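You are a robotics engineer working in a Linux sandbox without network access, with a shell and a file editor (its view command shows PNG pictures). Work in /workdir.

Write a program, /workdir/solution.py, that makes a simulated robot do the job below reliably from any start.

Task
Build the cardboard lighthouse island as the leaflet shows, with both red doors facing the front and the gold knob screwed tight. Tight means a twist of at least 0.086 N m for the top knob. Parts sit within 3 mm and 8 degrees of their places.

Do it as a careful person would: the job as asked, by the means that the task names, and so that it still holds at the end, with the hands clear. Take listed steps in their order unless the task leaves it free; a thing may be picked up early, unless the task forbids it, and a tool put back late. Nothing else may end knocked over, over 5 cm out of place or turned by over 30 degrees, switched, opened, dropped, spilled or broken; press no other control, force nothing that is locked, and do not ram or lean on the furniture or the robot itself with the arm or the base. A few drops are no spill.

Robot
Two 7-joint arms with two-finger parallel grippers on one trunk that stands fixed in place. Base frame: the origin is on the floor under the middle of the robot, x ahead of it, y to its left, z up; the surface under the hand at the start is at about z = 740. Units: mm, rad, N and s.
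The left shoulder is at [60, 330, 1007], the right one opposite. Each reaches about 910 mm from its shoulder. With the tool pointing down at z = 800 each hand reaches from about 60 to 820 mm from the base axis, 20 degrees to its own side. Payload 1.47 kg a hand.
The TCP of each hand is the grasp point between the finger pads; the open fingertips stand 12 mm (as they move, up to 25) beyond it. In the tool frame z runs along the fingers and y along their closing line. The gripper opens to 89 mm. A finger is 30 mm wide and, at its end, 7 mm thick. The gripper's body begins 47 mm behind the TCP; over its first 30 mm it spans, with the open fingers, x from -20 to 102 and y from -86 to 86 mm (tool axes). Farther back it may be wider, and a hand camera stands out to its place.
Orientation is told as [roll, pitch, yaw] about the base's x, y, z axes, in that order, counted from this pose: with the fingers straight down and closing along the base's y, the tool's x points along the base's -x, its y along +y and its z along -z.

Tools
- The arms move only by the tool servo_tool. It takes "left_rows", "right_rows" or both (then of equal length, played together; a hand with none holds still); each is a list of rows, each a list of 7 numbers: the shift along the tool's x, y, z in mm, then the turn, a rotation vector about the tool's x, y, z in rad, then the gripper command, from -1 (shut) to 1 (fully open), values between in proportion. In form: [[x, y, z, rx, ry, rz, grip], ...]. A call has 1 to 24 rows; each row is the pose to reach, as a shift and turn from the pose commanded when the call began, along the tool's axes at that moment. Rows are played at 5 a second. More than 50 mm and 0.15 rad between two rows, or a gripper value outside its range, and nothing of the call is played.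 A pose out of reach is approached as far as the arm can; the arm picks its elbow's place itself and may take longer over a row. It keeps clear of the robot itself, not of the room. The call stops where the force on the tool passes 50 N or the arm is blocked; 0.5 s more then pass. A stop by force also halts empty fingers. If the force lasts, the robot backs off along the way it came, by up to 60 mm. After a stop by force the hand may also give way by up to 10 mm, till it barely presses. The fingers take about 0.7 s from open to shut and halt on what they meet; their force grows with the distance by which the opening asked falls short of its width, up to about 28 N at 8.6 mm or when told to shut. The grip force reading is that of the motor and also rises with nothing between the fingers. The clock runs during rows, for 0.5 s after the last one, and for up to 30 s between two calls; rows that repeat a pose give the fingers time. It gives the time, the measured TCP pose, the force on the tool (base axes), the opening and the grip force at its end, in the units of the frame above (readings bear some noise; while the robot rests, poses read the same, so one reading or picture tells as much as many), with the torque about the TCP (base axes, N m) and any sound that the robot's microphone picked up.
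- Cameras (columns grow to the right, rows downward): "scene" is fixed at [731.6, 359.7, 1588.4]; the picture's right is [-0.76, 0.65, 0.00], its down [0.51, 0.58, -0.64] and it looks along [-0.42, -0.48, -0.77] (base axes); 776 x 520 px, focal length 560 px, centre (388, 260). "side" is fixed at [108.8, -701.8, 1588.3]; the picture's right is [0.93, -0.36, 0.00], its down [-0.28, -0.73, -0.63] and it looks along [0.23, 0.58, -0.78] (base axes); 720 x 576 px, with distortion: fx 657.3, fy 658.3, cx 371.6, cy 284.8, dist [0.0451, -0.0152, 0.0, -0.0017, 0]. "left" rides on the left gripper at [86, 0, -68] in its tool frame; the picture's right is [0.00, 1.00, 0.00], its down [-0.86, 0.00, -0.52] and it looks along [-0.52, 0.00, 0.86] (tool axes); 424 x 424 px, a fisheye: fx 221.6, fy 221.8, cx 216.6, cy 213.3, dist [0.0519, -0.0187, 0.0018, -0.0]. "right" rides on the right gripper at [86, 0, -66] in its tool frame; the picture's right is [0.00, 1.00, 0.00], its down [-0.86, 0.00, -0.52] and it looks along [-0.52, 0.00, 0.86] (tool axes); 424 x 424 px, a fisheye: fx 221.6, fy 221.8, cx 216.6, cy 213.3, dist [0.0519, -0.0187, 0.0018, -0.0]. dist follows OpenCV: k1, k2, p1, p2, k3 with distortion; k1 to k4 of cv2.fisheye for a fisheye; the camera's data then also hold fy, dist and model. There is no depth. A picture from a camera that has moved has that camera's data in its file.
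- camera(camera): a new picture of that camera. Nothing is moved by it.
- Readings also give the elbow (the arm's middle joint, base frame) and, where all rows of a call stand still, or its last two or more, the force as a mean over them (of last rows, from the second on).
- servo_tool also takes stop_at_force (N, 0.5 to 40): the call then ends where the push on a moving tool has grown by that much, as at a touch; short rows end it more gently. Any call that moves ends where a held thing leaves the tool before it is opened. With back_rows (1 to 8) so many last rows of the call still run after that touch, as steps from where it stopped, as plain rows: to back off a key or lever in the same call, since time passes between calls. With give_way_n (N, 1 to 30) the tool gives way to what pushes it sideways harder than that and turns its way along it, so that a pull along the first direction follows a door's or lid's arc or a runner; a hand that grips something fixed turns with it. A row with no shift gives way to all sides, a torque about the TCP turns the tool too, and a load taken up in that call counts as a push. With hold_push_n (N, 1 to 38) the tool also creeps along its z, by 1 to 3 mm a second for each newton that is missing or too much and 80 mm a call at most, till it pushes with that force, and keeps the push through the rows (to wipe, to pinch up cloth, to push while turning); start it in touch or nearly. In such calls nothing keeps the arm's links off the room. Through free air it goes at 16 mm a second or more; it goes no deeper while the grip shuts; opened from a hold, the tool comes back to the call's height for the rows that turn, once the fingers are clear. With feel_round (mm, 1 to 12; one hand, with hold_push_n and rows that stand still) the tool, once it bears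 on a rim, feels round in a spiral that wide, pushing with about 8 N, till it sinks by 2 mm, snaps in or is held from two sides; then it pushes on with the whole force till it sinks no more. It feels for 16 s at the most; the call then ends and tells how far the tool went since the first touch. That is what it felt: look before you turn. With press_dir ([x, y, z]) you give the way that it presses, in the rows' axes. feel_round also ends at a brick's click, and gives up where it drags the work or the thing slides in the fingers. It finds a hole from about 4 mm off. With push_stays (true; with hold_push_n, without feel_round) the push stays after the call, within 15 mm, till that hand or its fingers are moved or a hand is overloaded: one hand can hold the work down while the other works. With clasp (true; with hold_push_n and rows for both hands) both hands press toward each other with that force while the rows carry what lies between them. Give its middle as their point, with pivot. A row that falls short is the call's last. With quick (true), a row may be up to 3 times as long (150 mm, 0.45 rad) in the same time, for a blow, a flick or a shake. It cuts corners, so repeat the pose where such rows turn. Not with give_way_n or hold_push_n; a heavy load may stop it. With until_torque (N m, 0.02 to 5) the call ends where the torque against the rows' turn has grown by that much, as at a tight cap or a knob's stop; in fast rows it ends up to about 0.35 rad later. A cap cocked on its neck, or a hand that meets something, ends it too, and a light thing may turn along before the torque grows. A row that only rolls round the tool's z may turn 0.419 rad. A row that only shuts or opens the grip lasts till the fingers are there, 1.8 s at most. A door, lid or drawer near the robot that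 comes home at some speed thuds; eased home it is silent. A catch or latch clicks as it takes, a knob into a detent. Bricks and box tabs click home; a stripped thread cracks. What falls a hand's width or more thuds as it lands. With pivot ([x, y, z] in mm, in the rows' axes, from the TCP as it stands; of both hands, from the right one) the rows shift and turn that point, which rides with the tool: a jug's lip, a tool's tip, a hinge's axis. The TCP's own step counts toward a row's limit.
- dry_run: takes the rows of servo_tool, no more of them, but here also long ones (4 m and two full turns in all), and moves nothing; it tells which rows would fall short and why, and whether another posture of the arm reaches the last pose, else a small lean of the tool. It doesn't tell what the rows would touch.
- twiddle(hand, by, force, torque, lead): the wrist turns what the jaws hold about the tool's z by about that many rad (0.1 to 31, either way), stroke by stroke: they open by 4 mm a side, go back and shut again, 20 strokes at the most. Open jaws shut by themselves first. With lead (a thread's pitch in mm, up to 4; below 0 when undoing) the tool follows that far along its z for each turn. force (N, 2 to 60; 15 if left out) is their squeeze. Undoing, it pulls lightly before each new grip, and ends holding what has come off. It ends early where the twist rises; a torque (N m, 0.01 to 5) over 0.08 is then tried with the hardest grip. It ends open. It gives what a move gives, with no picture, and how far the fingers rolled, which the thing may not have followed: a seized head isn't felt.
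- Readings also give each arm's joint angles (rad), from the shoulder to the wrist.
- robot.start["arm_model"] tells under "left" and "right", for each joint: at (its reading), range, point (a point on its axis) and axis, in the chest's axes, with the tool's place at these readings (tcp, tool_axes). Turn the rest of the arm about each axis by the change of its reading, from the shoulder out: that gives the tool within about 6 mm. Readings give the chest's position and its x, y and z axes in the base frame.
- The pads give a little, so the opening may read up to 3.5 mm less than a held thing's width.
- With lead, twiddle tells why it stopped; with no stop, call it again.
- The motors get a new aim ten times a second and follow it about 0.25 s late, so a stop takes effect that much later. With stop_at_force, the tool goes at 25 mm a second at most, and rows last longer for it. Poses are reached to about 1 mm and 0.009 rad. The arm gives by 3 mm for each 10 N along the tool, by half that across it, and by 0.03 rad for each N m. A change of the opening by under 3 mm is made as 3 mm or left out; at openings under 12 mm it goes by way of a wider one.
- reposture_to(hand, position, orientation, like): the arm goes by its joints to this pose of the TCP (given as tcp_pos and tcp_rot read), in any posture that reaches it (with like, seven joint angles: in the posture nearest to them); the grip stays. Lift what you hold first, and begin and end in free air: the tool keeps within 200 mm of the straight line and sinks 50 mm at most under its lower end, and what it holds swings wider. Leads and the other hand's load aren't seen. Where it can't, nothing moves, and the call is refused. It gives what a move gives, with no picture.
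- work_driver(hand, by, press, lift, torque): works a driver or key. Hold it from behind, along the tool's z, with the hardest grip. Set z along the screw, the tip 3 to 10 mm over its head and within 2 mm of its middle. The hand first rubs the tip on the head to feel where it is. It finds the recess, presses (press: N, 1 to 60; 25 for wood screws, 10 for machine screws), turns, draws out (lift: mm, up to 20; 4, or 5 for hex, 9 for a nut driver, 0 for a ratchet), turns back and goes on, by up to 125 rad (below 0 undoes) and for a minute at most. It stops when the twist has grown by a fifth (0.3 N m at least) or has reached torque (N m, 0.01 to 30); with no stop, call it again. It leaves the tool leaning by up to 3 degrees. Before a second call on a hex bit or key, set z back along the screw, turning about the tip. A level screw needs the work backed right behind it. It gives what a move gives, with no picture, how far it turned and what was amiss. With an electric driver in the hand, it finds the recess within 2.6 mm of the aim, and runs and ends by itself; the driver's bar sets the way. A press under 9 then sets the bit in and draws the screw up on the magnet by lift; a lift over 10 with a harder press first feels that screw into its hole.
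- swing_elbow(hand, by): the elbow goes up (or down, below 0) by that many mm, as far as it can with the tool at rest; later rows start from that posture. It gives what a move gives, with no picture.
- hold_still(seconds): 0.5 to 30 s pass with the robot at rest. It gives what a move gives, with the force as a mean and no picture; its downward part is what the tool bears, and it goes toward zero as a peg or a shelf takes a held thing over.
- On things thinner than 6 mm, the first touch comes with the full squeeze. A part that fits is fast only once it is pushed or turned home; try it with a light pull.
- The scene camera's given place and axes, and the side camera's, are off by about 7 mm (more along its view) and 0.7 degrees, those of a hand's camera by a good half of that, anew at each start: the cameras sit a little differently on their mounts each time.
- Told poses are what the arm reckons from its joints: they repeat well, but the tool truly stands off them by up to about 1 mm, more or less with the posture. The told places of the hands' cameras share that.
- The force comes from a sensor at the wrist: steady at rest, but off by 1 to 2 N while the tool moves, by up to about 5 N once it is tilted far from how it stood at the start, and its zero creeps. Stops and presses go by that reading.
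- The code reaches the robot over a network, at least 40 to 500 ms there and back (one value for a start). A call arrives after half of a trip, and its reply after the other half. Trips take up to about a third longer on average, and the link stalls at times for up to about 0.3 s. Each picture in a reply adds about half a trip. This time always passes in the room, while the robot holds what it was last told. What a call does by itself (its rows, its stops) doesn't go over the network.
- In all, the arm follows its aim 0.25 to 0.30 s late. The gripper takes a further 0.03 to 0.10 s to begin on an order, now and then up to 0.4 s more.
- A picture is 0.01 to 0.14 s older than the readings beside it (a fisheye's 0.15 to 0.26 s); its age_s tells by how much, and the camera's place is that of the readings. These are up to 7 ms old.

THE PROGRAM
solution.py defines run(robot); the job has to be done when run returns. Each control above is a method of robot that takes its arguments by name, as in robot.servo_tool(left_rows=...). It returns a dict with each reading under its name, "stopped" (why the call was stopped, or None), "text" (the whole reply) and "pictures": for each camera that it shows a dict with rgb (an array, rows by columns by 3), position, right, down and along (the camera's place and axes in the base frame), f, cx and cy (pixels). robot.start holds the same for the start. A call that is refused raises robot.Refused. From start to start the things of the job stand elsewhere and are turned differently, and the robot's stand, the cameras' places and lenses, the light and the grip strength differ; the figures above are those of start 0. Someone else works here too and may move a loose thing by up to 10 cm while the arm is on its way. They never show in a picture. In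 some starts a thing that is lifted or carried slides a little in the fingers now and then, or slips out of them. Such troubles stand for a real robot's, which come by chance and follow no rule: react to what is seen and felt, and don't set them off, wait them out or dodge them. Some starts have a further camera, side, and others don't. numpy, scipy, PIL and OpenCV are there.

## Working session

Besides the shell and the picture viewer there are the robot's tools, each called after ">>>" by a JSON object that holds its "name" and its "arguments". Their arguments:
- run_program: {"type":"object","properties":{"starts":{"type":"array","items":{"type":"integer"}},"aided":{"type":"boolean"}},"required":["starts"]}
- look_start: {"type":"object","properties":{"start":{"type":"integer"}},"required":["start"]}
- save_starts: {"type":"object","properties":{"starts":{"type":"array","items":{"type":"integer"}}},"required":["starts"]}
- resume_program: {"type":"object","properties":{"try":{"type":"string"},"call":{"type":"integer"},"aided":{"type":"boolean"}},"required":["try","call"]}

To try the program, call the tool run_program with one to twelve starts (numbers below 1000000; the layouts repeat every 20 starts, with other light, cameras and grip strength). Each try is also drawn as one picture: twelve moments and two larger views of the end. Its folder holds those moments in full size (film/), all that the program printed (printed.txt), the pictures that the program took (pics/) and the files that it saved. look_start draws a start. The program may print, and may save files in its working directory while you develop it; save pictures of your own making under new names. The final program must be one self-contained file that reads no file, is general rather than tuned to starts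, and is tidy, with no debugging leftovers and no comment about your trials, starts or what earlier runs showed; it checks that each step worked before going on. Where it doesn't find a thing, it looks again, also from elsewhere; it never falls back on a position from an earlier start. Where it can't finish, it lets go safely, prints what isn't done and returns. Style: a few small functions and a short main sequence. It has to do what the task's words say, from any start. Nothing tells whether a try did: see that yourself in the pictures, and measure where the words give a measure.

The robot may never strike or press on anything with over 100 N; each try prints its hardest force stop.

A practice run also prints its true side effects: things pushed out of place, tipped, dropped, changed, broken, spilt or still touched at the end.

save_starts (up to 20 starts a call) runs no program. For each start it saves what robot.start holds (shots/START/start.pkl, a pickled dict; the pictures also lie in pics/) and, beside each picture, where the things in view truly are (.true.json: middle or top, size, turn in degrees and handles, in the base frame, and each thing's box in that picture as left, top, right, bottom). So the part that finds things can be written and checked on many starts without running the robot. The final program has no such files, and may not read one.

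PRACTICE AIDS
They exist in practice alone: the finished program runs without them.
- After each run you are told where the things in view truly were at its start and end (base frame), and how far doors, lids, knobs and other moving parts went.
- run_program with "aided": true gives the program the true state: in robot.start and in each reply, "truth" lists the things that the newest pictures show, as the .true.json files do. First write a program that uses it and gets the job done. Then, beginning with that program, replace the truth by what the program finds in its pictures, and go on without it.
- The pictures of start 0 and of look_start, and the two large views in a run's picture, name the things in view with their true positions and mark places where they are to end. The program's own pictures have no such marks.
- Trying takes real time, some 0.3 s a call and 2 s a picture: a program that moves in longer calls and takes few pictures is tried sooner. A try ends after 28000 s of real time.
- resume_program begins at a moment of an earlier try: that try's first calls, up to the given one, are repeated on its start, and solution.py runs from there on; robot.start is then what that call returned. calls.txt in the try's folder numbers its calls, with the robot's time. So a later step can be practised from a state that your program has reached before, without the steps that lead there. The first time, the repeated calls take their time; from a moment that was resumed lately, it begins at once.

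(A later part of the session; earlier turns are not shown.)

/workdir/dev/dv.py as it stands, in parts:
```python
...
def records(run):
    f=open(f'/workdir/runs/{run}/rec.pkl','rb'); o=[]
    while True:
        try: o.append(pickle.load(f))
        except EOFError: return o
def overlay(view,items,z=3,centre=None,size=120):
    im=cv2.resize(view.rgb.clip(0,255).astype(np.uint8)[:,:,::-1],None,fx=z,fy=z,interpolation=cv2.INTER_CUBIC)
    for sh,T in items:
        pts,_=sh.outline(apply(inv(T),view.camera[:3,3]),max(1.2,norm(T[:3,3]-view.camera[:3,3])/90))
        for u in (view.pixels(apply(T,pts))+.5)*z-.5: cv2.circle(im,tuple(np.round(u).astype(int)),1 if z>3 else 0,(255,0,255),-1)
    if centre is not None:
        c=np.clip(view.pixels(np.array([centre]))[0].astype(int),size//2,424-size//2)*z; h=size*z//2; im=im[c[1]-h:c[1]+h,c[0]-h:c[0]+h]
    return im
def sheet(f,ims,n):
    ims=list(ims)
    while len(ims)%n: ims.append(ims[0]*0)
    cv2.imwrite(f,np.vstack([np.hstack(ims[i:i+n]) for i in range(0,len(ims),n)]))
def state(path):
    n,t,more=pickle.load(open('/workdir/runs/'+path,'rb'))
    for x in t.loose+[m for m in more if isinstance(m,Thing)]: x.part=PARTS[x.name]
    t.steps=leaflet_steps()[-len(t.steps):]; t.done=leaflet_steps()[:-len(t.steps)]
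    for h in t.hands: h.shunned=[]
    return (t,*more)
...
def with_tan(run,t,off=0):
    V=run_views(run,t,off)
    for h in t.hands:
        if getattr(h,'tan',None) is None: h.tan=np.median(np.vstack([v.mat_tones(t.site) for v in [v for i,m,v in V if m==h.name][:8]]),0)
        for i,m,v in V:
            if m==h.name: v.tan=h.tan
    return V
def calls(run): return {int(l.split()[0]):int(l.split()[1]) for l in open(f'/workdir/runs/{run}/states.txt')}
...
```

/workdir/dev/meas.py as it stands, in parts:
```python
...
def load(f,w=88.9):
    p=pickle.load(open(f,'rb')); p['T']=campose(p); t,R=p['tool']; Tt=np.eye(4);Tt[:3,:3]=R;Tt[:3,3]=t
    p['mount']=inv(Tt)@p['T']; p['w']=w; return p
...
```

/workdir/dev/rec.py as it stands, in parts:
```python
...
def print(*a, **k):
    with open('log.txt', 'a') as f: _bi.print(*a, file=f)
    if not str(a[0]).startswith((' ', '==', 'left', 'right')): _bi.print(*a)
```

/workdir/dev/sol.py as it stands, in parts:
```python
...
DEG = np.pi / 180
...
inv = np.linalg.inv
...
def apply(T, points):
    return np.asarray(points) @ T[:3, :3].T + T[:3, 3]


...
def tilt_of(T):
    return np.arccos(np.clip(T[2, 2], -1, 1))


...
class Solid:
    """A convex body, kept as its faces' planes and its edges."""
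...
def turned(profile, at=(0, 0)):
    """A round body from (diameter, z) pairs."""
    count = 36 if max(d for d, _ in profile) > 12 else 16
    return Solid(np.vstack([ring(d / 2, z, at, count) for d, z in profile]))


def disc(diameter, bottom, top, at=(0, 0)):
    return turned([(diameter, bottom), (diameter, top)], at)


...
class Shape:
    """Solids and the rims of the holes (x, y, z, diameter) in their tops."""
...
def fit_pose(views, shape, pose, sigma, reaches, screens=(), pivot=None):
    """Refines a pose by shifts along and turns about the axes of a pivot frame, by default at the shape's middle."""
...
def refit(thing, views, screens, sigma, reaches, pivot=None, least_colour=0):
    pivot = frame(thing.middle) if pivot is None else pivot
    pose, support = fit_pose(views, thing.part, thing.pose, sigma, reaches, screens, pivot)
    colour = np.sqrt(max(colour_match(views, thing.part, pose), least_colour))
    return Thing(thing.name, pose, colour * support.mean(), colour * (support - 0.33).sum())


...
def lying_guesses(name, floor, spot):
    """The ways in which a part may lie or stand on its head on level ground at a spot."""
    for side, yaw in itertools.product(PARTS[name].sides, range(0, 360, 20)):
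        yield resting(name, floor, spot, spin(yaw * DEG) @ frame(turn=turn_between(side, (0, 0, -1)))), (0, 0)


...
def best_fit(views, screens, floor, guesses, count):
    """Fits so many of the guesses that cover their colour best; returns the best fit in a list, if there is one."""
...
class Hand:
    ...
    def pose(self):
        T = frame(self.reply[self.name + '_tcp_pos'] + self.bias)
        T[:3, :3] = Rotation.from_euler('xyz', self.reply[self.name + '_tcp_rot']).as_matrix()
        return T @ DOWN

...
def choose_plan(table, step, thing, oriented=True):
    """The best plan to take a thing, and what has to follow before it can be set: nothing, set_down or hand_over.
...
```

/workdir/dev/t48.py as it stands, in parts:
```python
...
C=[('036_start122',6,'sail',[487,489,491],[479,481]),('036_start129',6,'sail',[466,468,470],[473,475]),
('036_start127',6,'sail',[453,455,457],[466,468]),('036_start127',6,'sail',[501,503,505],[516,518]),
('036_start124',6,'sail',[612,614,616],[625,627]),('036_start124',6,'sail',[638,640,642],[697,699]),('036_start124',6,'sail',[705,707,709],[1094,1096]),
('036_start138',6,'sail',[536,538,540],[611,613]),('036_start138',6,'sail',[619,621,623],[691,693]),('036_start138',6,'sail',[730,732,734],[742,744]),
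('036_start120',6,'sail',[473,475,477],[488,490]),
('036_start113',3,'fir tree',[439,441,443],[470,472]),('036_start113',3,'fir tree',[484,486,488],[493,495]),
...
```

View /workdir/v/a.png

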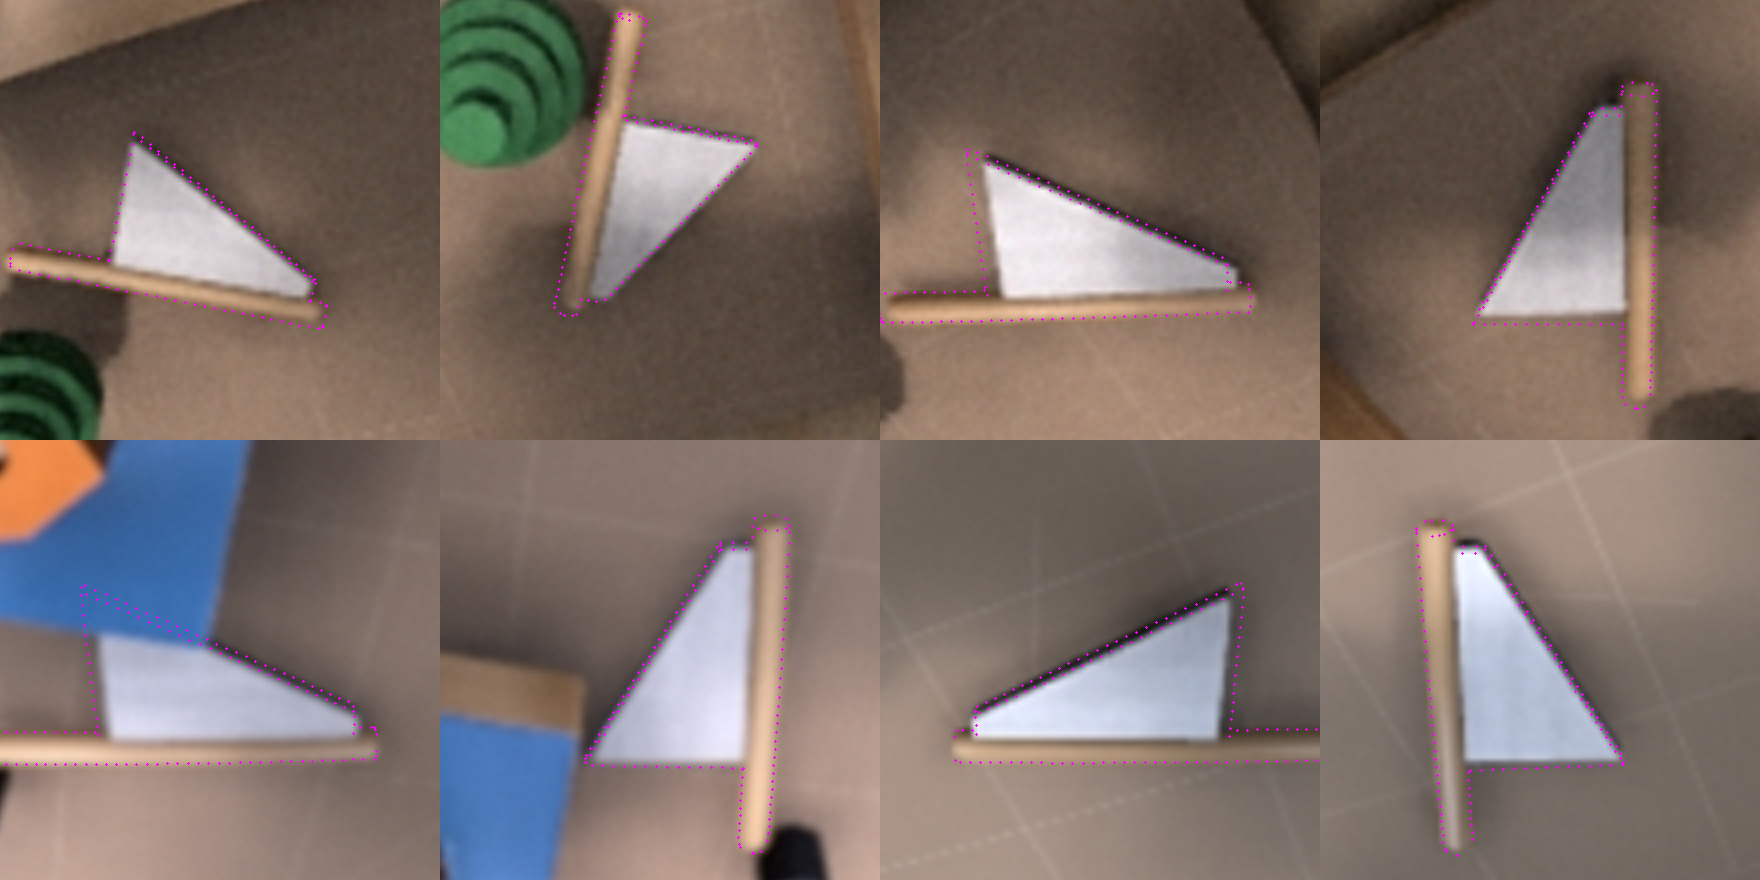

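```bash
cd /workdir/runs; for s in 127 122 129; do echo "#### $s"; sed -n '/== sail/,$p' 036_start$s/log.txt | grep -v "again\|board\|seated" | cut -c1-200 | head -60; done
```

```text
#### 127
== sail 432 1201
   plan None right cost -0.1 match 0.45 lean 3 wound 89 [ 0.  0. 79.] [ 625.1 -375.3  799.5] tilt 3
      grip 6 6.1 26.0 [-0.4, 0.7, 0.2]
      weight 0.4
Trouble with the sail: the sail slipped out.
      new fir tree 0.51 [ 539.31 -297.45  779.68] 1
      new sail 0.29 [ 548.61 -339.38  793.7 ] 2
      new sail 0.48 [ 558.78 -347.85  749.97] 98
Trouble with the sail: the sail is no longer where it was.
   drag right [ 559.37 -346.09  776.56] [-13.52 -32.65   0.  ] [0. 0. 0.]
Trouble with the sail: the sail had to be drawn into the open.
      new sail 0.50 [ 545.98 -376.01  752.99] 95
   plan hand_over right cost 2.6 match 0.44 lean 2 wound 297 [-17.  -0.  19.] [ 547.3 -374.6  751.8] tilt 91
      grip 6 0.0 22.2 [-0.6, 0.1, 1.4]
Trouble with the sail: the fingers did not close on the sail.
Trouble with the sail: the right hand didn't arrive (stopped in row 3 (right hand): the held thing left the tool; the commanded pose is now the measured one).
   plan hand_over right cost 4.2 match 0.47 lean 17 wound 295 [-24.   0.  20.] [ 548.5 -373.6  749.3] tilt 94
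      grip 6 0.0 22.6 [-0.1, 0.9, 1.9]
Trouble with the sail: the fingers did not close on the sail.
Trouble with the sail: the right hand didn't arrive (stopped in row 2 (right hand): the held thing left the tool; the commanded pose is now the measured one).
   drag right [ 548.3  -372.35  774.18] [-32.65 -13.52   0.  ] [0. 0. 0.]
Trouble with the sail: the sail had to be drawn into the open.
      new sail 0.48 [ 513.41 -389.54  752.13] 93
   drag right [ 514.52 -387.68  775.35] [-35.34   0.     0.  ] [0. 0. 0.]
Trouble with the sail: the sail had to be drawn into the open.
      new sail 0.49 [ 478.63 -389.5   751.99] 92
   drag right [ 479.8  -387.77  775.6 ] [35.34  0.    0.  ] [0. 0. 0.]
Trouble with the sail: the sail had to be drawn into the open.
      new sail 0.49 [ 509.74 -389.09  751.64] 89
   drag right [ 510.93 -387.28  775.99] [-35.34   0.     0.  ] [0. 0. 0.]
Trouble with the sail: the sail had to be drawn into the open.
      new sail 0.49 [ 474.79 -389.24  751.74] 92
   drag right [ 476.29 -387.26  775.34] [35.34  0.    0.  ] [0. 0. 0.]
Trouble with the sail: the sail had to be drawn into the open.
Stopping: the sail had to be drawn into the open. Not done: sail, cottage roof, fir tree, fir tree, chimney pot, chimney pot
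#### 122
== sail 385 1060
   plan None right cost -0.1 match 0.41 lean 3 wound 95 [ 0.  0. 79.] [ 625.  -325.4  798.3] tilt 3
   SLIDE sail (0, 2, -10) 0
      grip 6 6.0 21.0 [-0.3, 0.1, -0.2]
      weight -0.2
      held 0.48/0.48 [ 0.7  0.4  0.7 -0.1  0.3  0. ] 6.0
      push left 14.7 lowest -1.0 meets 15.6 [1.14 0.55] [-1.1, -0.4, 3.8]
      held 0.48/0.48 [ 0.4  0.1  0.4 -0.1  0.4  0. ] 6.0
      stuck at 15.2 > 15.6 meets 15.6 [1.24 0.96]
      push left 15.6 lowest -1.0 meets 15.6 [ 1.52 -0.06] [-0.8, -0.6, 5.0]
      held 0.51/0.51 [ 0.3 -0.1  0.3 -0.   0.4  0. ] 6.0
      stuck at 15.4 > 15.6 meets 15.6 [1.9 0.9]
      push left 15.5 lowest -1.0 meets 15.6 [1.06 0.06] [-0.2, -1.3, 5.4]
      held 0.47/0.47 [ 0.3 -0.   0.3  0.   0.4  0. ] 6.0
      stuck at 15.6 > 15.6 meets 15.6 [2.85 0.98]
      push left 15.5 lowest -1.0 meets 15.6 [ 1.27 -0.04] [-1.4, -1.3, 7.0]
      held 0.53/0.53 [ 0.1 -0.1  0.1  0.1  0.3 -0. ] 6.0
      stuck at 15.5 > 15.6 meets 15.6 [1.56 1.62]
      push left 15.7 lowest -1.0 meets 15.6 [1.54 0.4 ] [-0.7, -0.9, 6.6]
      held 0.49/0.49 [ 0.1 -0.   0.1 -0.   0.3  0. ] 6.0
      stuck at 15.6 > 15.6 meets 15.6 [1.59 1.8 ]
      push left 15.7 lowest -1.0 meets 15.6 [1.43 0.26] [-1.1, -0.7, 6.9]
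      held 0.53/0.53 [ 0.   0.   0.   0.1  0.4 -0. ] 6.0
      stuck at 15.9 > 15.6 meets 15.6 [ 0.96 -0.45]
      push left 15.4 lowest -1.0 meets 15.6 [0.96 0.38] [-1.3, -0.4, 6.6]
      held 0.53/0.53 [ 0.1 -0.   0.1  0.1  0.4 -0. ] 6.0
      stuck at 15.4 > 15.6 meets 15.6 [ 1.18 -0.16]
      push left 15.7 lowest -1.0 meets 15.6 [1.67 0.48] [-0.5, -1.3, 6.7]
      held 0.52/0.52 [0.2 0.  0.2 0.  0.3 0. ] 6.0
      stuck at 15.7 > 15.6 meets 15.6 [4.59 1.16]
      push left 15.6 lowest -1.0 meets 15.6 [1.58 0.36] [-0.8, -1.0, 6.6]
      held 0.51/0.51 [ 0.  -0.   0.   0.2  0.3 -0. ] 6.0
      stuck at 15.6 > 15.6 meets 15.6 [3.38 2.27]
      push left 15.6 lowest -1.0 meets 15.6 [0.83 0.31] [-0.9, -0.6, 7.1]
      held 0.57/0.57 [ 0.1  0.   0.1  0.1  0.4 -0. ] 6.0
      stuck at 15.7 > 15.6 meets 15.6 [1.73 2.94]
      push left 15.7 lowest -1.0 meets 15.6 [2.14 0.8 ] [-1.9, -1.0, 7.4]
      held 0.54/0.54 [ 0.1 -0.   0.1 -0.1  0.3  0. ] 6.0
      stuck at 15.5 > 15.6 meets 15.6 [0.53 2.96]
      push left 15.4 lowest -1.0 meets 15.6 [1.53 0.23] [-2.2, -1.7, 8.4]
      held 0.53/0.53 [-0.  -0.2 -0.   0.1  0.  -0. ] 6.0
      stuck at 15.5 > 15.6 meets 15.6 [-1.02 -0.11]
      push left 15.5 lowest -1.0 meets 15.6 [1.77 0.42] [-1.1, -1.0, 6.9]
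      held 0.58/0.58 [ 0.1  0.2  0.1  0.1  0.3 -0. ] 6.0
      stuck at 15.5 > 15.6 meets 15.6 [ 0.58 -0.54]
      push left 15.5 lowest -1.0 meets 15.6 [0.37 0.35] [-0.8, -0.5, 6.7]
      held 0.56/0.56 [ 0.2  0.   0.1 -0.   0.5  0. ] 6.0
      stuck at 15.4 > 15.6 meets 15.6 [ 1.1  -1.85]
      push left 15.9 lowest -1.0 meets 15.6 [1.29 0.07] [-0.9, -1.1, 7.2]
      held 0.58/0.58 [ 0.3 -0.   0.3  0.2  0.6 -0. ] 6.0
      stuck at 15.7 > 15.6 meets 15.6 [ 3.01 -0.53]
Trouble with the sail: the sail doesn't go on.
Trouble with the sail: the sail is no longer where it was.
      new chimney pot 0.33 [403.47 -77.31 756.87] 0
      new chimney pot 0.43 [403.95 -76.95 758.67] 6
Trouble with the sail: the sail is nowhere to be seen.
      new sail 0.29 [572.83 -36.36 804.69] 81
      new sail 0.25 [573.78 -36.68 805.24] 84
   plan hand_over right cost 3.6 match 0.25 lean 15 wound 305 [ 1. -0. 21.] [573.8 -36.7 805.2] tilt 84
      grip 6 0.0 17.9 [-0.1, 0.0, 0.4]
#### 129
== sail 445 1214
   plan None right cost -0.1 match 0.41 lean 3 wound 76 [ 0.  0. 79.] [ 575.2 -473.6  798.8] tilt 3
      grip 6 5.9 20.1 [1.0, -1.4, 0.0]
      weight 0.3
Trouble with the sail: the sail slipped out.
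      new sail 0.32 [ 422.18 -284.31  757.22] 116
Trouble with the sail: the sail is nowhere to be seen.
      new sail 0.31 [ 431.97 -275.55  773.82] 123
      new sail 0.41 [493.89 -36.99 808.85] 35
      new sail 0.46 [ 552.6  -131.69  790.5 ] 161
Trouble with the sail: the sail is no longer where it was.
      new sail 0.31 [ 423.83 -283.21  761.95] 108
Trouble with the sail: the sail is nowhere to be seen.
      new sail 0.31 [ 408.71 -285.05  758.32] 104
Trouble with the sail: the sail is nowhere to be seen.
      new sail 0.31 [ 414.14 -286.46  756.43] 102
Trouble with the sail: the sail is nowhere to be seen.
      new sail 0.33 [ 418.49 -284.42  757.17] 113
Trouble with the sail: the sail is nowhere to be seen.
      new sail 0.29 [551.9  356.85 760.46] 155
   plan hand_over left cost 1.1 match 0.29 lean 41 wound 300 [-7.  0. 14.] [551.9 356.8 760.5] tilt 155
      grip 6 0.0 16.1 [0.0, -0.5, -0.2]
Trouble with the sail: the fingers did not close on the sail.
   plan hand_over left cost 1.2 match 0.29 lean 35 wound 324 [-7.  0. 18.] [551.9 356.8 760.5] tilt 155
      grip 6 0.0 17.1 [-0.2, -0.6, -0.2]
Trouble with the sail: the fingers did not close on the sail.
   plan hand_over left cost 1.9 match 0.29 lean 53 wound 275 [-7. -0. 14.] [551.9 356.8 760.5] tilt 155
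      grip 6 0.0 16.1 [0.6, -0.5, 0.4]
Trouble with the sail: the fingers did not close on the sail.
   plan hand_over left cost 2.1 match 0.29 lean 41 wound 300 [-7.  0. 14.] [551.9 356.8 760.5] tilt 155
      grip 6 0.0 17.5 [0.0, -0.5, 0.1]
Trouble with the sail: the fingers did not close on the sail.
   plan hand_over left cost 2.2 match 0.29 lean 35 wound 324 [-7.  0. 18.] [551.9 356.8 760.5] tilt 155
      grip 6 0.0 17.3 [-0.2, -0.5, -0.4]
Trouble with the sail: the fingers did not close on the sail.
Stopping: the fingers did not close on the sail. Not done: sail, cottage roof, fir tree, fir tree, chimney pot, chimney pot
```

```bash
cd /workdir/dev; cat > t50.py <<'E'
from dv import *
import sol
sol.print=lambda *a,**k:None
R=[r for r in records('036_start127') if not isinstance(r[2],str)]
for i in range(518,545):
    k,kw,rep=R[i]
    if k!='camera': print(i,k,{a:(len(b) if isinstance(b,list) else b) for a,b in kw.items()},rep.get('right_tcp_pos'),rep.get('right_tcp_rot'),rep.get('right_grip_width'),rep.get('right_ft_force'),rep['stopped'])
    else: print(i,'cam')
t,f=pickle.load(open('/tmp/case3.pkl','rb')); x=f[0]; print(x.pose,t.site)
p,s=choose_plan(t,t.steps[0],x); print(p.hand.name,p.cost,s,inv(p.grasp),p.take)
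E
python3 t50.py
```

```text
518 cam
519 servo_tool {'right_rows': 5} [543.4, -342.4, 793.4] [-0.017, -0.028, 1.075] 15.6 [-0.1, 0.6, -0.4] None
520 servo_tool {'right_rows': 4, 'stop_at_force': 5} [545.4, -341.1, 778.9] [-0.023, -0.021, 1.084] 15.2 [-1.3, 0.8, 1.5] stopped in row 4 (right hand): the force on the tool changed by as much as was asked; the commanded pose now lies on the row's line, as far along as the tool got
521 servo_tool {'right_rows': 2} [545.4, -341.4, 779.3] [-0.025, -0.021, 1.084] 0.0 [-0.6, 0.1, 1.4] None
522 servo_tool {'right_rows': 12} [544.5, -341.4, 844.7] [-0.023, -0.021, 1.084] 0.0 [-0.5, 0.2, -0.6] stopped in row 3 (right hand): the held thing left the tool; the commanded pose is now the measured one
523 servo_tool {'right_rows': 10} [544.0, -342.0, 1074.5] [-0.023, -0.023, 1.084] 0.0 [-0.1, 0.6, -0.6] None
524 reposture_to {'hand': 'right', 'position': 3, 'orientation': 3, 'like': 7} [280.2, -429.8, 1090.0] [0.002, 0.0, 2.711] 0.0 [-0.3, 1.0, -0.5] None
525 servo_tool {'right_rows': 4} [280.4, -429.8, 1090.1] [0.0, -0.002, 2.711] 0.0 [-0.4, 0.7, -0.6] None
526 reposture_to {'hand': 'right', 'position': 3, 'orientation': 3, 'like': 7} [459.8, -131.0, 1073.7] [0.0, 0.002, -0.063] 0.0 [-0.7, 0.5, -0.8] None
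527 servo_tool {'right_rows': 10} [459.4, -131.5, 845.4] [0.0, 0.0, -0.063] 0.0 [-0.3, 0.5, -0.1] None
528 cam
529 servo_tool {'right_rows': 19} [458.8, -129.8, 901.1] [0.005, 0.0, -2.28] 0.0 [-0.4, 0.5, -0.2] None
530 cam
531 servo_tool {'right_rows': 8} [458.7, -130.4, 1073.5] [0.004, -0.002, -2.28] 88.7 [-0.3, 0.2, -0.6] None
532 reposture_to {'hand': 'right', 'position': 3, 'orientation': 3, 'like': 7} [547.5, -373.7, 1061.1] [0.002, 0.0, 2.651] 88.7 [-0.3, 0.9, 0.3] None
533 servo_tool {'right_rows': 11} [547.0, -374.8, 811.6] [0.002, 0.0, 2.651] 88.7 [-0.2, 0.7, -0.3] None
534 cam
535 servo_tool {'right_rows': 15} [547.4, -374.5, 812.0] [0.0, -0.003, 1.073] 88.7 [-0.3, 0.6, -0.6] None
536 cam
537 servo_tool {'right_rows': 6} [553.2, -347.1, 794.4] [0.223, 0.19, 1.124] 15.6 [-0.1, 1.0, 0.1] None
538 servo_tool {'right_rows': 3, 'stop_at_force': 5} [549.5, -346.4, 780.1] [0.218, 0.196, 1.113] 15.6 [0.3, 1.6, 1.1] None
539 servo_tool {'right_rows': 2} [549.4, -346.3, 780.8] [0.216, 0.196, 1.113] 0.0 [-0.1, 0.9, 1.9] None
540 servo_tool {'right_rows': 12} [549.9, -346.0, 840.3] [0.214, 0.194, 1.112] 0.0 [0.4, 0.4, 0.4] stopped in row 2 (right hand): the held thing left the tool; the commanded pose is now the measured one
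541 servo_tool {'right_rows': 10} [550.0, -346.1, 1077.1] [0.218, 0.196, 1.114] 0.0 [-0.1, 0.7, -0.1] None
542 reposture_to {'hand': 'right', 'position': 3, 'orientation': 3, 'like': 7} [280.3, -429.8, 1090.4] [0.002, -0.002, 2.719] 0.0 [-0.3, 0.9, -0.4] None
543 servo_tool {'right_rows': 4} [280.6, -429.9, 1090.5] [0.0, -0.002, 2.717] 0.0 [0.0, 0.7, -0.6] None
544 reposture_to {'hand': 'right', 'position': 3, 'orientation': 3, 'like': 7} [459.8, -130.8, 1073.3] [-0.002, 0.0, -0.063] 0.0 [-0.6, 0.4, -0.2] None
[[   0.05   -0.88   -0.46  551.78]
 [  -0.01    0.46   -0.89 -326.93]
 [   1.      0.05    0.01  749.93]
 [   0.      0.      0.      1.  ]] [[  1.     0.     0.   515.1 ]
 [ -0.     1.     0.   -55.31]
 [  0.     0.     1.   748.95]
 [  0.     0.     0.     1.  ]]Traceback (most recent call last):
  File "/workdir/dev/t50.py", line 10, in <module>
    p,s=choose_plan(t,t.steps[0],x); print(p.hand.name,p.cost,s,inv(p.grasp),p.take)
                                           ^^^^^^
AttributeError: 'NoneType' object has no attribute 'hand'
```

```bash
cd /workdir/dev; cat > t51.py <<'E'
# sail dimensions from flat-lying sails
from dv import *
import sol
cv2.setNumThreads(1); sol.print=lambda *a,**k:None
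exec(open('t48.py').read().split("exec(open('more48")[0].split("sol.print=lambda *a,**k:None")[1])
D=[]
for c in 2,3,9,10:
    run,k,name,*sets=C[c]; t,f=pickle.load(open(f'/tmp/case{c}.pkl','rb')); V=with_tan(run,t)
    vs=[v for i,m,v in V if i in sets[1]]; p=f[0].middle
    b=best_fit(vs,t.screens,t.floor,lying_guesses(name,t.floor,p),24)[0]; D+=[([v],b.pose,t.screens) for v in vs]; del V
def make(th,zb,tip,ty,zt,L,d):
    F=[(x,y,z) for x in(-th/2,th/2) for y,z in((-2,zb),(-tip,zb),(-ty,zt),(-2,zt))]
    return Shape([Solid(F),disc(d,0,L)])
def score(p,show=False):
    sh=make(*p); o=[]
    for vs,T,sc in D:
        T2,s=fit_pose(vs,sh,T,[2,2,1.0,.003,.003,.03],(4,3,2,1.5),sc); o.append(s.mean())
        if show: print(round(s.mean(),2),(T2-T)[:3,3])
    return np.mean(o)
p=np.array([2.6,21.7,33,8,67.8,72,5.9]); best=score(p,True); print(best)
for step in 1,.5,.25:
  for rep in range(2):
    for i in range(7):
        for s in step,-step:
            while True:
                q=p.copy(); q[i]+=s*(.5 if i in(0,6) else 1); v=score(q) if q[0]>.4 else 0
                if v>best: p,best=q,v
                else: break
  print(p,best,flush=True)
score(p,True)
sh=make(*p); sheet('/workdir/v/a.png',[overlay(vs[0],[(sh,fit_pose(vs,sh,T,[2,2,1,.003,.003,.03],(4,3,2,1.5),sc)[0])],4,apply(T,(0,-10,36)),110) for vs,T,sc in D],4)
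E
time python3 t51.py
```

```text
0.52 [-0.72  1.09 -2.17]
0.56 [-0.79 -1.22 -2.19]
0.64 [-2.64 -0.69 -2.95]
0.63 [ 0.1   1.39 -4.18]
0.57 [-0.45 -0.25 -0.7 ]
0.6 [-0.75  1.59 -3.15]
0.63 [-1.02  1.8  -2.36]
0.59 [-1.14 -0.87 -3.3 ]
0.5938777191375129
[ 3.6 22.7 32.   7.  67.8 69.   5.9] 0.7090214083497794
[ 3.6 22.7 32.   7.  67.3 69.5  5.9] 0.7129967423922869
[ 3.6 22.7 32.   7.  67.3 69.5  5.9] 0.7129967423922869
0.72 [-0.43  0.68 -0.99]
0.66 [-0.    0.35  0.05]
0.89 [-1.18 -1.92 -0.04]
0.63 [-1.14 -1.21 -0.88]
0.74 [ 1.43 -1.11  1.24]
0.63 [-0.15 -0.24 -0.87]
0.84 [0.78 1.16 0.2 ]
0.6 [-0.26  0.93 -1.  ]
real	0m22.567s
user	0m21.442s
sys	0m0.461s
```

View /workdir/v/a.png

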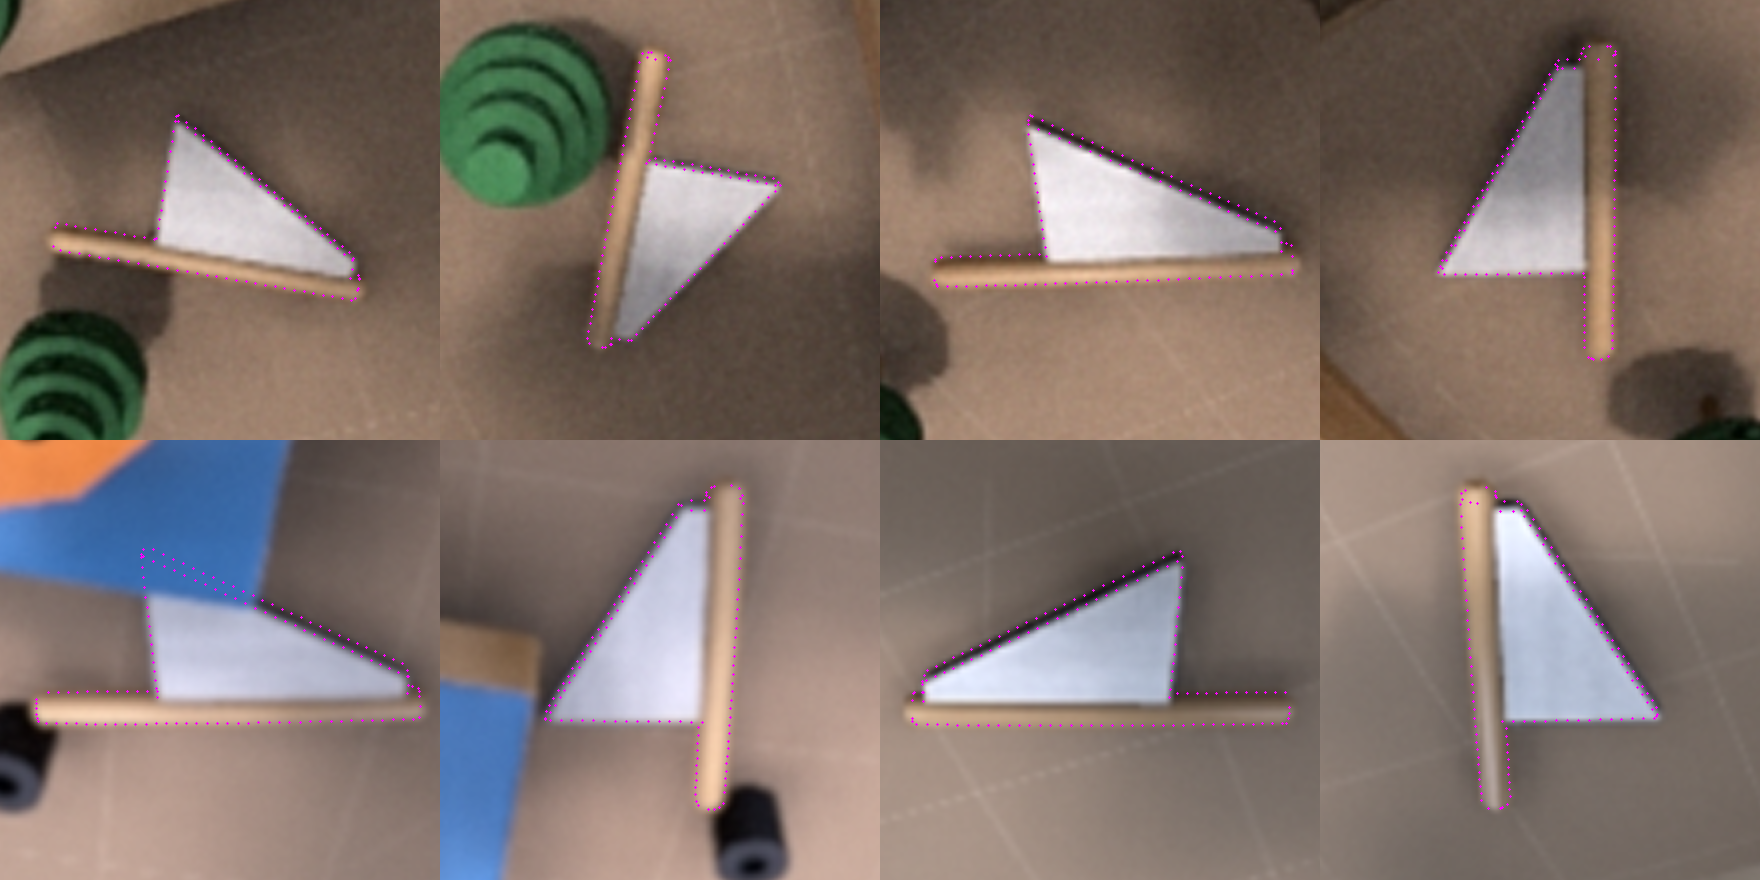

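```bash
cd /workdir/runs; for d in 032_* 033_*; do sed -n '/== sail/,/== cottage roof/p' $d/log.txt | grep "plan\|push left\|seated\|stuck" | cut -c1-110 | head -5| tr -s ' ' | tr '\n' ';'; echo; done; grep -i "sail" 033_start108/*.txt | grep -v log.txt | head
```

```text
 plan None right cost -0.1 match 0.45 lean 3 wound 84 [ 0. 0. 79.] [ 523.6 -424.2 796.6] tilt 3; push left 14.1 lowest -1.0 meets 15.6 [ 0.82 -0.09] [-1.1, 1.1, 3.8]; stuck at 14.1 > 15.6 meets 15.6 [0.47 1.29]; push left -0.3 lowest -1.0 meets 15.6 [0.37 0.56] [-1.9, -0.2, 4.3]; seated 0.00 [0.86 0.3 2.62] [-1.9 -0.86 -2.43];
 plan None right cost -0.1 match 0.44 lean 3 wound 84 [ 0. 0. 79.] [ 724.4 -425.5 799.4] tilt 3; push left -0.3 lowest -1.0 meets 15.6 [ 0.46 -0.24] [0.4, -0.2, 1.2]; seated 0.00 [-0.14 0.13 3.32] [-0.45 0. -3.15]; seated 0.65 [-0.11 1.01 2.42] [ 2.76 -1.69 1.07];
 plan None right cost -0.1 match 0.45 lean 3 wound 96 [ 0. 0. 79.] [ 624. -324.3 798.5] tilt 3; push left -0.3 lowest -1.0 meets 15.6 [ 0.07 -0.17] [-0.6, 0.8, 0.2]; seated 0.00 [-0.66 0.16 3.6 ] [-2.17 0.07 -3.72]; seated 0.59 [-0.32 0.55 -1.02] [2.59 0.68 3.39];
 plan None right cost -0.1 match 0.48 lean 3 wound 91 [ 0. 0. 79.] [ 574.5 -374.7 798. ] tilt 3; push left -1.1 lowest -1.0 meets 15.6 [ 0.33 -0.59] [1.3, 0.4, -0.7]; seated 0.00 [0.37 0.12 2.95] [ 0.06 0.21 -4.06]; seated 0.57 [-0.01 0.94 1.79] [ 3.06 -1.3 3.44];
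 plan None right cost -0.1 match 0.43 lean 3 wound 96 [ 0. 0. 79.] [ 624.5 -323.6 798.2] tilt 3; push left 10.3 lowest -1.0 meets 15.6 [0.47 0.45] [-1.2, -0.8, 3.9]; stuck at 10.9 > 10.1 meets 15.6 [0.72 0.15]; push left 10.4 lowest -1.0 meets 15.6 [-0.58 0.13] [-0.5, -0.4, 4.0]; stuck at 10.4 > 10.7 meets 15.6 [-0.24 -0.06];
 plan None right cost -0.1 match 0.41 lean 3 wound 81 [ 0. 0. 79.] [ 525.4 -424.2 799.8] tilt 3; push left 0.0 lowest -1.0 meets 15.6 [ 0.93 -0.09] [-0.7, 0.7, 2.6]; seated 0.00 [0.27 0.07 1.92] [ 0.7 0.75 -4.55]; seated 0.60 [0.5 0.7 1.03] [ 3.2 -0.67 1.81];
 plan None right cost -0.1 match 0.44 lean 3 wound 90 [ 0. 0. 79.] [ 724.8 -374.4 797.7] tilt 3; push left -0.4 lowest -1.0 meets 15.6 [ 0.12 -0.74] [-0.5, 0.2, -0.2]; seated 0.00 [0.37 0.12 2.6 ] [ 0.26 0.18 -3.75]; seated 0.64 [0.68 0.91 0.05] [ 2.91 -0.78 2.6 ];
 plan None right cost -0.1 match 0.45 lean 3 wound 90 [ 0. 0. 79.] [ 625.1 -373.2 798. ] tilt 3; push left 15.5 lowest -1.0 meets 15.6 [ 1.4 -0.06] [0.6, 0.5, 2.8]; stuck at 15.4 > 15.6 meets 15.6 [1.23 0.4 ]; push left 15.4 lowest -1.0 meets 15.6 [0.14 0.48] [-0.8, 0.2, 3.9]; stuck at 15.4 > 15.6 meets 15.6 [0.5 0.91];
 plan None right cost -0.1 match 0.46 lean 3 wound 95 [ 0. 0. 79.] [ 574.9 -323.9 797.7] tilt 3; push left 15.0 lowest -1.0 meets 15.6 [0.59 0.69] [-1.3, -0.8, 4.5]; stuck at 15.2 > 15.6 meets 15.6 [0.43 1.35]; push left 15.7 lowest -1.0 meets 15.6 [1.01 1.05] [-1.1, 0.7, 5.6]; stuck at 15.6 > 15.6 meets 15.6 [0.85 0.9 ];
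 plan None right cost -0.1 match 0.48 lean 3 wound 79 [ 0. 0. 79.] [ 574.8 -474.3 797.4] tilt 3; push left -0.8 lowest -1.0 meets 15.6 [0.21 0.33] [0.9, 0.5, -0.4]; seated 0.00 [-0.11 0.19 3.2 ] [-2.07 0.41 1.17]; seated 0.59 [ 0.23 0.58 -0.31] [2.87 0.78 2.73];
 plan None right cost -0.1 match 0.44 lean 3 wound 83 [ 0. 0. 79.] [ 524.1 -425. 798.1] tilt 3; push left -0.4 lowest -1.0 meets 15.6 [-0.81 -0.76] [-0.3, -0.9, 0.1]; seated 0.00 [-0.51 0.14 5.16] [-1.21 -0.29 -0.93]; seated 0.62 [-0.11 1.27 0.92] [ 3.37 -1.4 2.53];
 plan None right cost -0.1 match 0.48 lean 4 wound 101 [ 0. 0. 79.] [ 574.7 -274.9 798.4] tilt 4; push left -0.2 lowest -1.0 meets 15.6 [0.5 0.32] [-0.5, -0.2, 3.0]; seated 0.19 [-0.14 0.14 2.3 ] [ 0.25 0.32 -3.22]; seated 0.71 [-0.05 0.58 2.02] [ 2.73 -1.63 1.28];
 plan None right cost -0.1 match 0.48 lean 3 wound 80 [ 0. 0. 79.] [ 624.7 -475.2 797.7] tilt 3; push left 14.4 lowest -1.0 meets 15.6 [1.09 0.08] [-1.1, 1.4, 4.2]; stuck at 14.7 > 15.6 meets 15.6 [1.11 0.98]; push left -0.3 lowest -1.0 meets 15.6 [-0.24 -0.17] [-0.5, -0.3, 2.0]; seated 0.15 [0.03 0.03 3.04] [-0.33 -0.5 -3.31];
 plan None right cost -0.1 match 0.45 lean 3 wound 83 [ 0. 0. 79.] [ 574.6 -424.5 798. ] tilt 3; push left 5.0 lowest -1.0 meets 15.6 [1.22 0.28] [-0.7, -0.6, 4.0]; stuck at 6.0 > 15.6 meets 15.6 [0.95 3.27]; push left 12.5 lowest -1.0 meets 15.6 [0.58 0.07] [0.1, -0.8, 3.9]; stuck at 12.8 > 15.6 meets 15.6 [0.7 1. ];
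 plan None right cost -0.1 match 0.46 lean 3 wound 90 [ 0. 0. 79.] [ 674.3 -373.8 798.4] tilt 3; push left 14.4 lowest -1.0 meets 15.6 [0.59 0.38] [-1.7, -0.9, 4.6]; stuck at 14.7 > 15.6 meets 15.6 [0.34 0.7 ]; push left 0.0 lowest -1.0 meets 15.6 [-0.2 0.02] [-2.2, -1.2, 5.0]; seated 0.00 [-0.09 0. 1.42] [-0.78 -0.6 -1.07];
 plan None right cost -0.1 match 0.45 lean 3 wound 96 [ 0. 0. 79.] [ 674.3 -325.3 798.6] tilt 3; push left 15.0 lowest -1.0 meets 15.6 [1.09 0.64] [-0.8, -0.9, 4.4]; stuck at 15.1 > 15.6 meets 15.6 [0.42 1.54]; push left -0.3 lowest -1.0 meets 15.6 [ 0.38 -0.01] [0.2, 0.4, 0.2]; seated 0.16 [0.25 0.16 3.73] [-0.96 0.39 -6.52];
```

```bash
cd /workdir/dev; cat > t52.py <<'E'
# sail dimensions from the upright sail in the holder
from dv import *
import sol
cv2.setNumThreads(1); sol.print=lambda *a,**k:None
D=[]
for run in '033_start108 033_start109 033_start110 033_start112 033_start114 033_start115'.split():
    t,=state(f'{run}/state_6.pkl'); c=calls(run)[6]; V=[v for i,m,v in with_tan(run,t) if i>c][:2]
    x=[x for x in t.loose if x.name=='sail'][0]; x=refit(x,V,t.screens,[2,2,2,.03,.03,.1],(5,4,3,2,1.5)); print(run,round(x.match,2),x.pose[:3,3]-t.site[:3,3],tilt_of(x.pose)/DEG); D.append((V,x.pose,t.screens,t.site))
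def make(th,zb,tip,ty,zt,L,d):
    F=[(x,y,z) for x in(-th/2,th/2) for y,z in((-2,zb),(-tip,zb),(-ty,zt),(-2,zt))]
    return Shape([Solid(F),disc(d,0,L)])
def score(p,show=False):
    sh=make(*p); o=[]
    for vs,T,sc,site in D:
        T2,s=fit_pose(vs,sh,T,[2,2,2,.02,.02,.03],(4,3,2,1.5),sc); o.append(s.mean())
        if show: print(round(s.mean(),2),(T2-site)[2,3].round(1),end='; ')
    return np.mean(o)
for p in [2.6,21.7,33,8,67.8,72,5.9],[3.6,22.7,32,7,67.3,69.5,5.9],[3.5,22.5,32,7,67,70,5.9],[3,22,32,7,66.5,70,5.9],[4,22,32,7,66,70,5.9]: print(p,score(p,True))
p=np.array([3.5,22.5,32,7,67,70,5.9]); best=score(p)
for step in 1,.5:
  for rep in range(2):
    for i in range(7):
        for s in step,-step:
            while True:
                q=p.copy(); q[i]+=s*(.5 if i in(0,6) else 1); v=score(q) if q[0]>.4 else 0
                if v>best: p,best=q,v
                else: break
  print(p,best,flush=True)
score(p,True)
sh=make(*p); sheet('/workdir/v/a.png',[overlay(v,[(sh,fit_pose(vs,sh,T,[2,2,2,.02,.02,.03],(4,3,2,1.5),sc)[0])],4,apply(T,(0,-10,46)),110) for vs,T,sc,_ in D[:4] for v in vs],4)
E
time python3 t52.py
```

```text
033_start108 0.42 [ 111.52 -300.      6.17] 2.148039746543117
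033_start109 0.48 [ 111.09 -299.35    4.74] 2.924706858720203
033_start110 0.45 [ 109.98 -300.2     5.02] 2.7194817790453203
033_start112 0.5 [ 110.28 -300.38    4.6 ] 2.9328614535617845
033_start114 0.45 [ 110.38 -300.02    5.32] 2.6311693664028253
033_start115 0.46 [ 111.14 -300.51    5.58] 2.8815583758802057
0.55 5.8; 0.62 4.7; 0.57 5.0; 0.62 4.6; 0.61 5.3; 0.6 5.4; [2.6, 21.7, 33, 8, 67.8, 72, 5.9] 0.5939398350889151
0.74 6.7; 0.74 5.8; 0.69 6.4; 0.75 5.6; 0.68 7.1; 0.72 7.0; [3.6, 22.7, 32, 7, 67.3, 69.5, 5.9] 0.720000401484011
0.74 6.8; 0.75 6.1; 0.7 6.7; 0.75 5.8; 0.69 7.1; 0.72 7.3; [3.5, 22.5, 32, 7, 67, 70, 5.9] 0.723352556413345
0.73 6.8; 0.72 6.6; 0.66 6.8; 0.71 6.1; 0.7 7.3; 0.72 7.6; [3, 22, 32, 7, 66.5, 70, 5.9] 0.7079742572233885
0.7 7.2; 0.73 6.8; 0.66 7.3; 0.73 6.7; 0.63 7.7; 0.68 7.8; [4, 22, 32, 7, 66, 70, 5.9] 0.6891133058703035
[ 3.5 21.5 32.   7.  67.  70.   5.9] 0.7286240292075031
[ 3.5 22.  31.5  7.  67.  70.   5.9] 0.7374687852980522
0.75 6.9; 0.76 6.5; 0.72 6.9; 0.76 6.2; 0.69 7.3; 0.74 7.6; 
real	0m15.434s
user	0m14.575s
sys	0m0.532s
```

View /workdir/v/a.png

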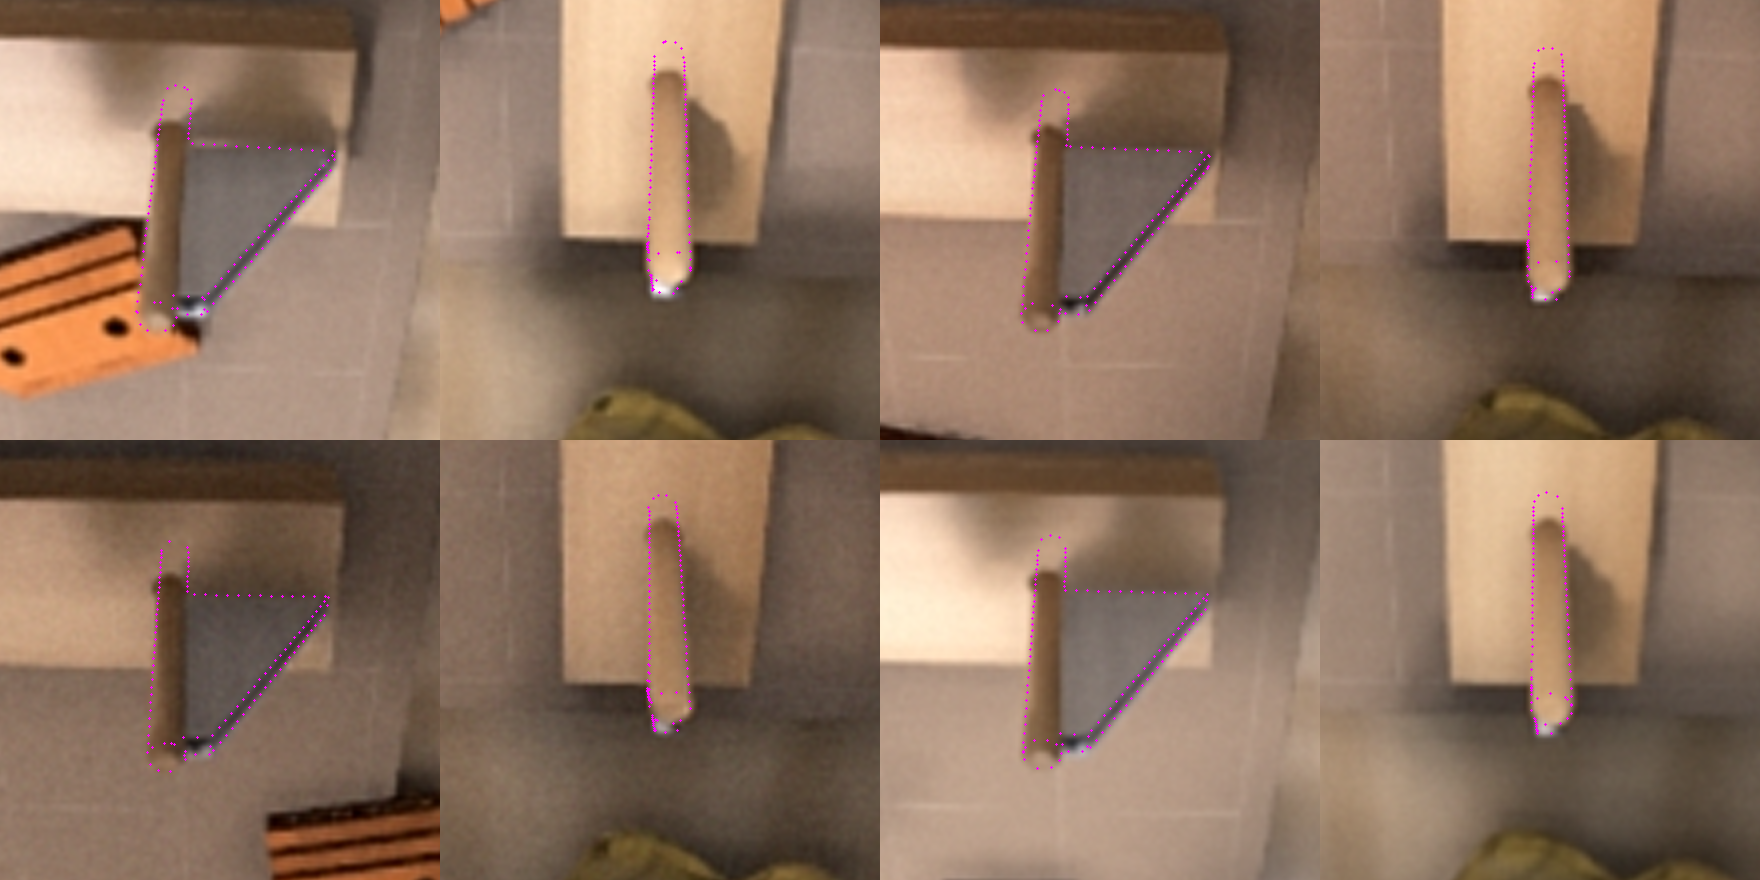

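```bash
cd /workdir/dev; python3 - <<'E'
for f in 't51.py','t52.py':
    s=open(f).read()
    s=s.replace("disc(d,0,L)])","turned([(d*np.cos(a),z) for a in (0,.6,1.2) for z in (d/2*(1-np.sin(a)),L-d/2*(1-np.sin(a)))])])")
    s=s.replace("p=np.array([2.6,21.7,33,8,67.8,72,5.9])","p=np.array([3.5,24,32,7,68.3,72,5.9])").replace("p=np.array([3.5,22.5,32,7,67,70,5.9])","p=np.array([3.5,24,32,7,68.3,72,5.9])")
    s=s.replace("for p in [2.6,21.7,33,8,67.8,72,5.9],[3.6,22.7,32,7,67.3,69.5,5.9],[3.5,22.5,32,7,67,70,5.9],[3,22,32,7,66.5,70,5.9],[4,22,32,7,66,70,5.9]","for p in [3.5,24,32,7,68.3,72,5.9],[3.5,23,32,7,67.3,70,5.9]")
    open(f.replace('.py','b.py'),'w').write(s)
E
python3 t51b.py & python3 t52b.py | tail -5; wait
```

```text
0.72 [ 0.14  1.76 -0.85]
0.67 [ 0.2   0.89 -0.32]
0.89 [-0.38 -1.    0.38]
0.63 [-0.64 -0.26 -0.41]
0.76 [1.38 0.14 1.48]
0.65 [-0.06  0.15  0.26]
0.85 [ 0.62 -0.06  0.68]
0.61 [-0.32  0.28 -0.14]
0.7223085062897852
[ 3.5 24.  32.   7.  68.3 72.   5.9] 0.7223085062897852
0.73 5.7; 0.74 4.6; 0.7 5.1; 0.75 4.4; 0.68 6.1; 0.75 6.3; [3.5, 24, 32, 7, 68.3, 72, 5.9] 0.7233394965979031
0.72 6.4; 0.72 5.4; 0.69 5.9; 0.74 5.2; 0.67 6.9; 0.72 6.2; [3.5, 23, 32, 7, 67.3, 70, 5.9] 0.7097747725071676
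[ 3.5 23.  32.   6.  69.3 73.   5.9] 0.746173519755688
[ 3.5 23.  31.5  6.  69.8 73.   5.9] 0.7519711408647582
0.77 6.1; 0.76 5.6; 0.73 6.0; 0.77 5.2; 0.72 6.3; 0.76 6.9; [ 3.25 24.   32.    7.   68.8  72.    5.9 ] 0.7268093351402058
[ 3.25 24.   32.    7.   68.8  72.    5.9 ] 0.7268093351402058
0.72 [ 0.05  1.96 -1.35]
0.68 [ 0.14  0.66 -0.65]
0.89 [-0.43 -0.76  0.03]
0.65 [-0.52  0.01 -0.6 ]
0.73 [0.91 0.18 0.97]
0.65 [-0.24  0.83 -0.35]
0.83 [ 0.4  -0.16  0.34]
0.66 [-0.46  0.05 -0.29]
```

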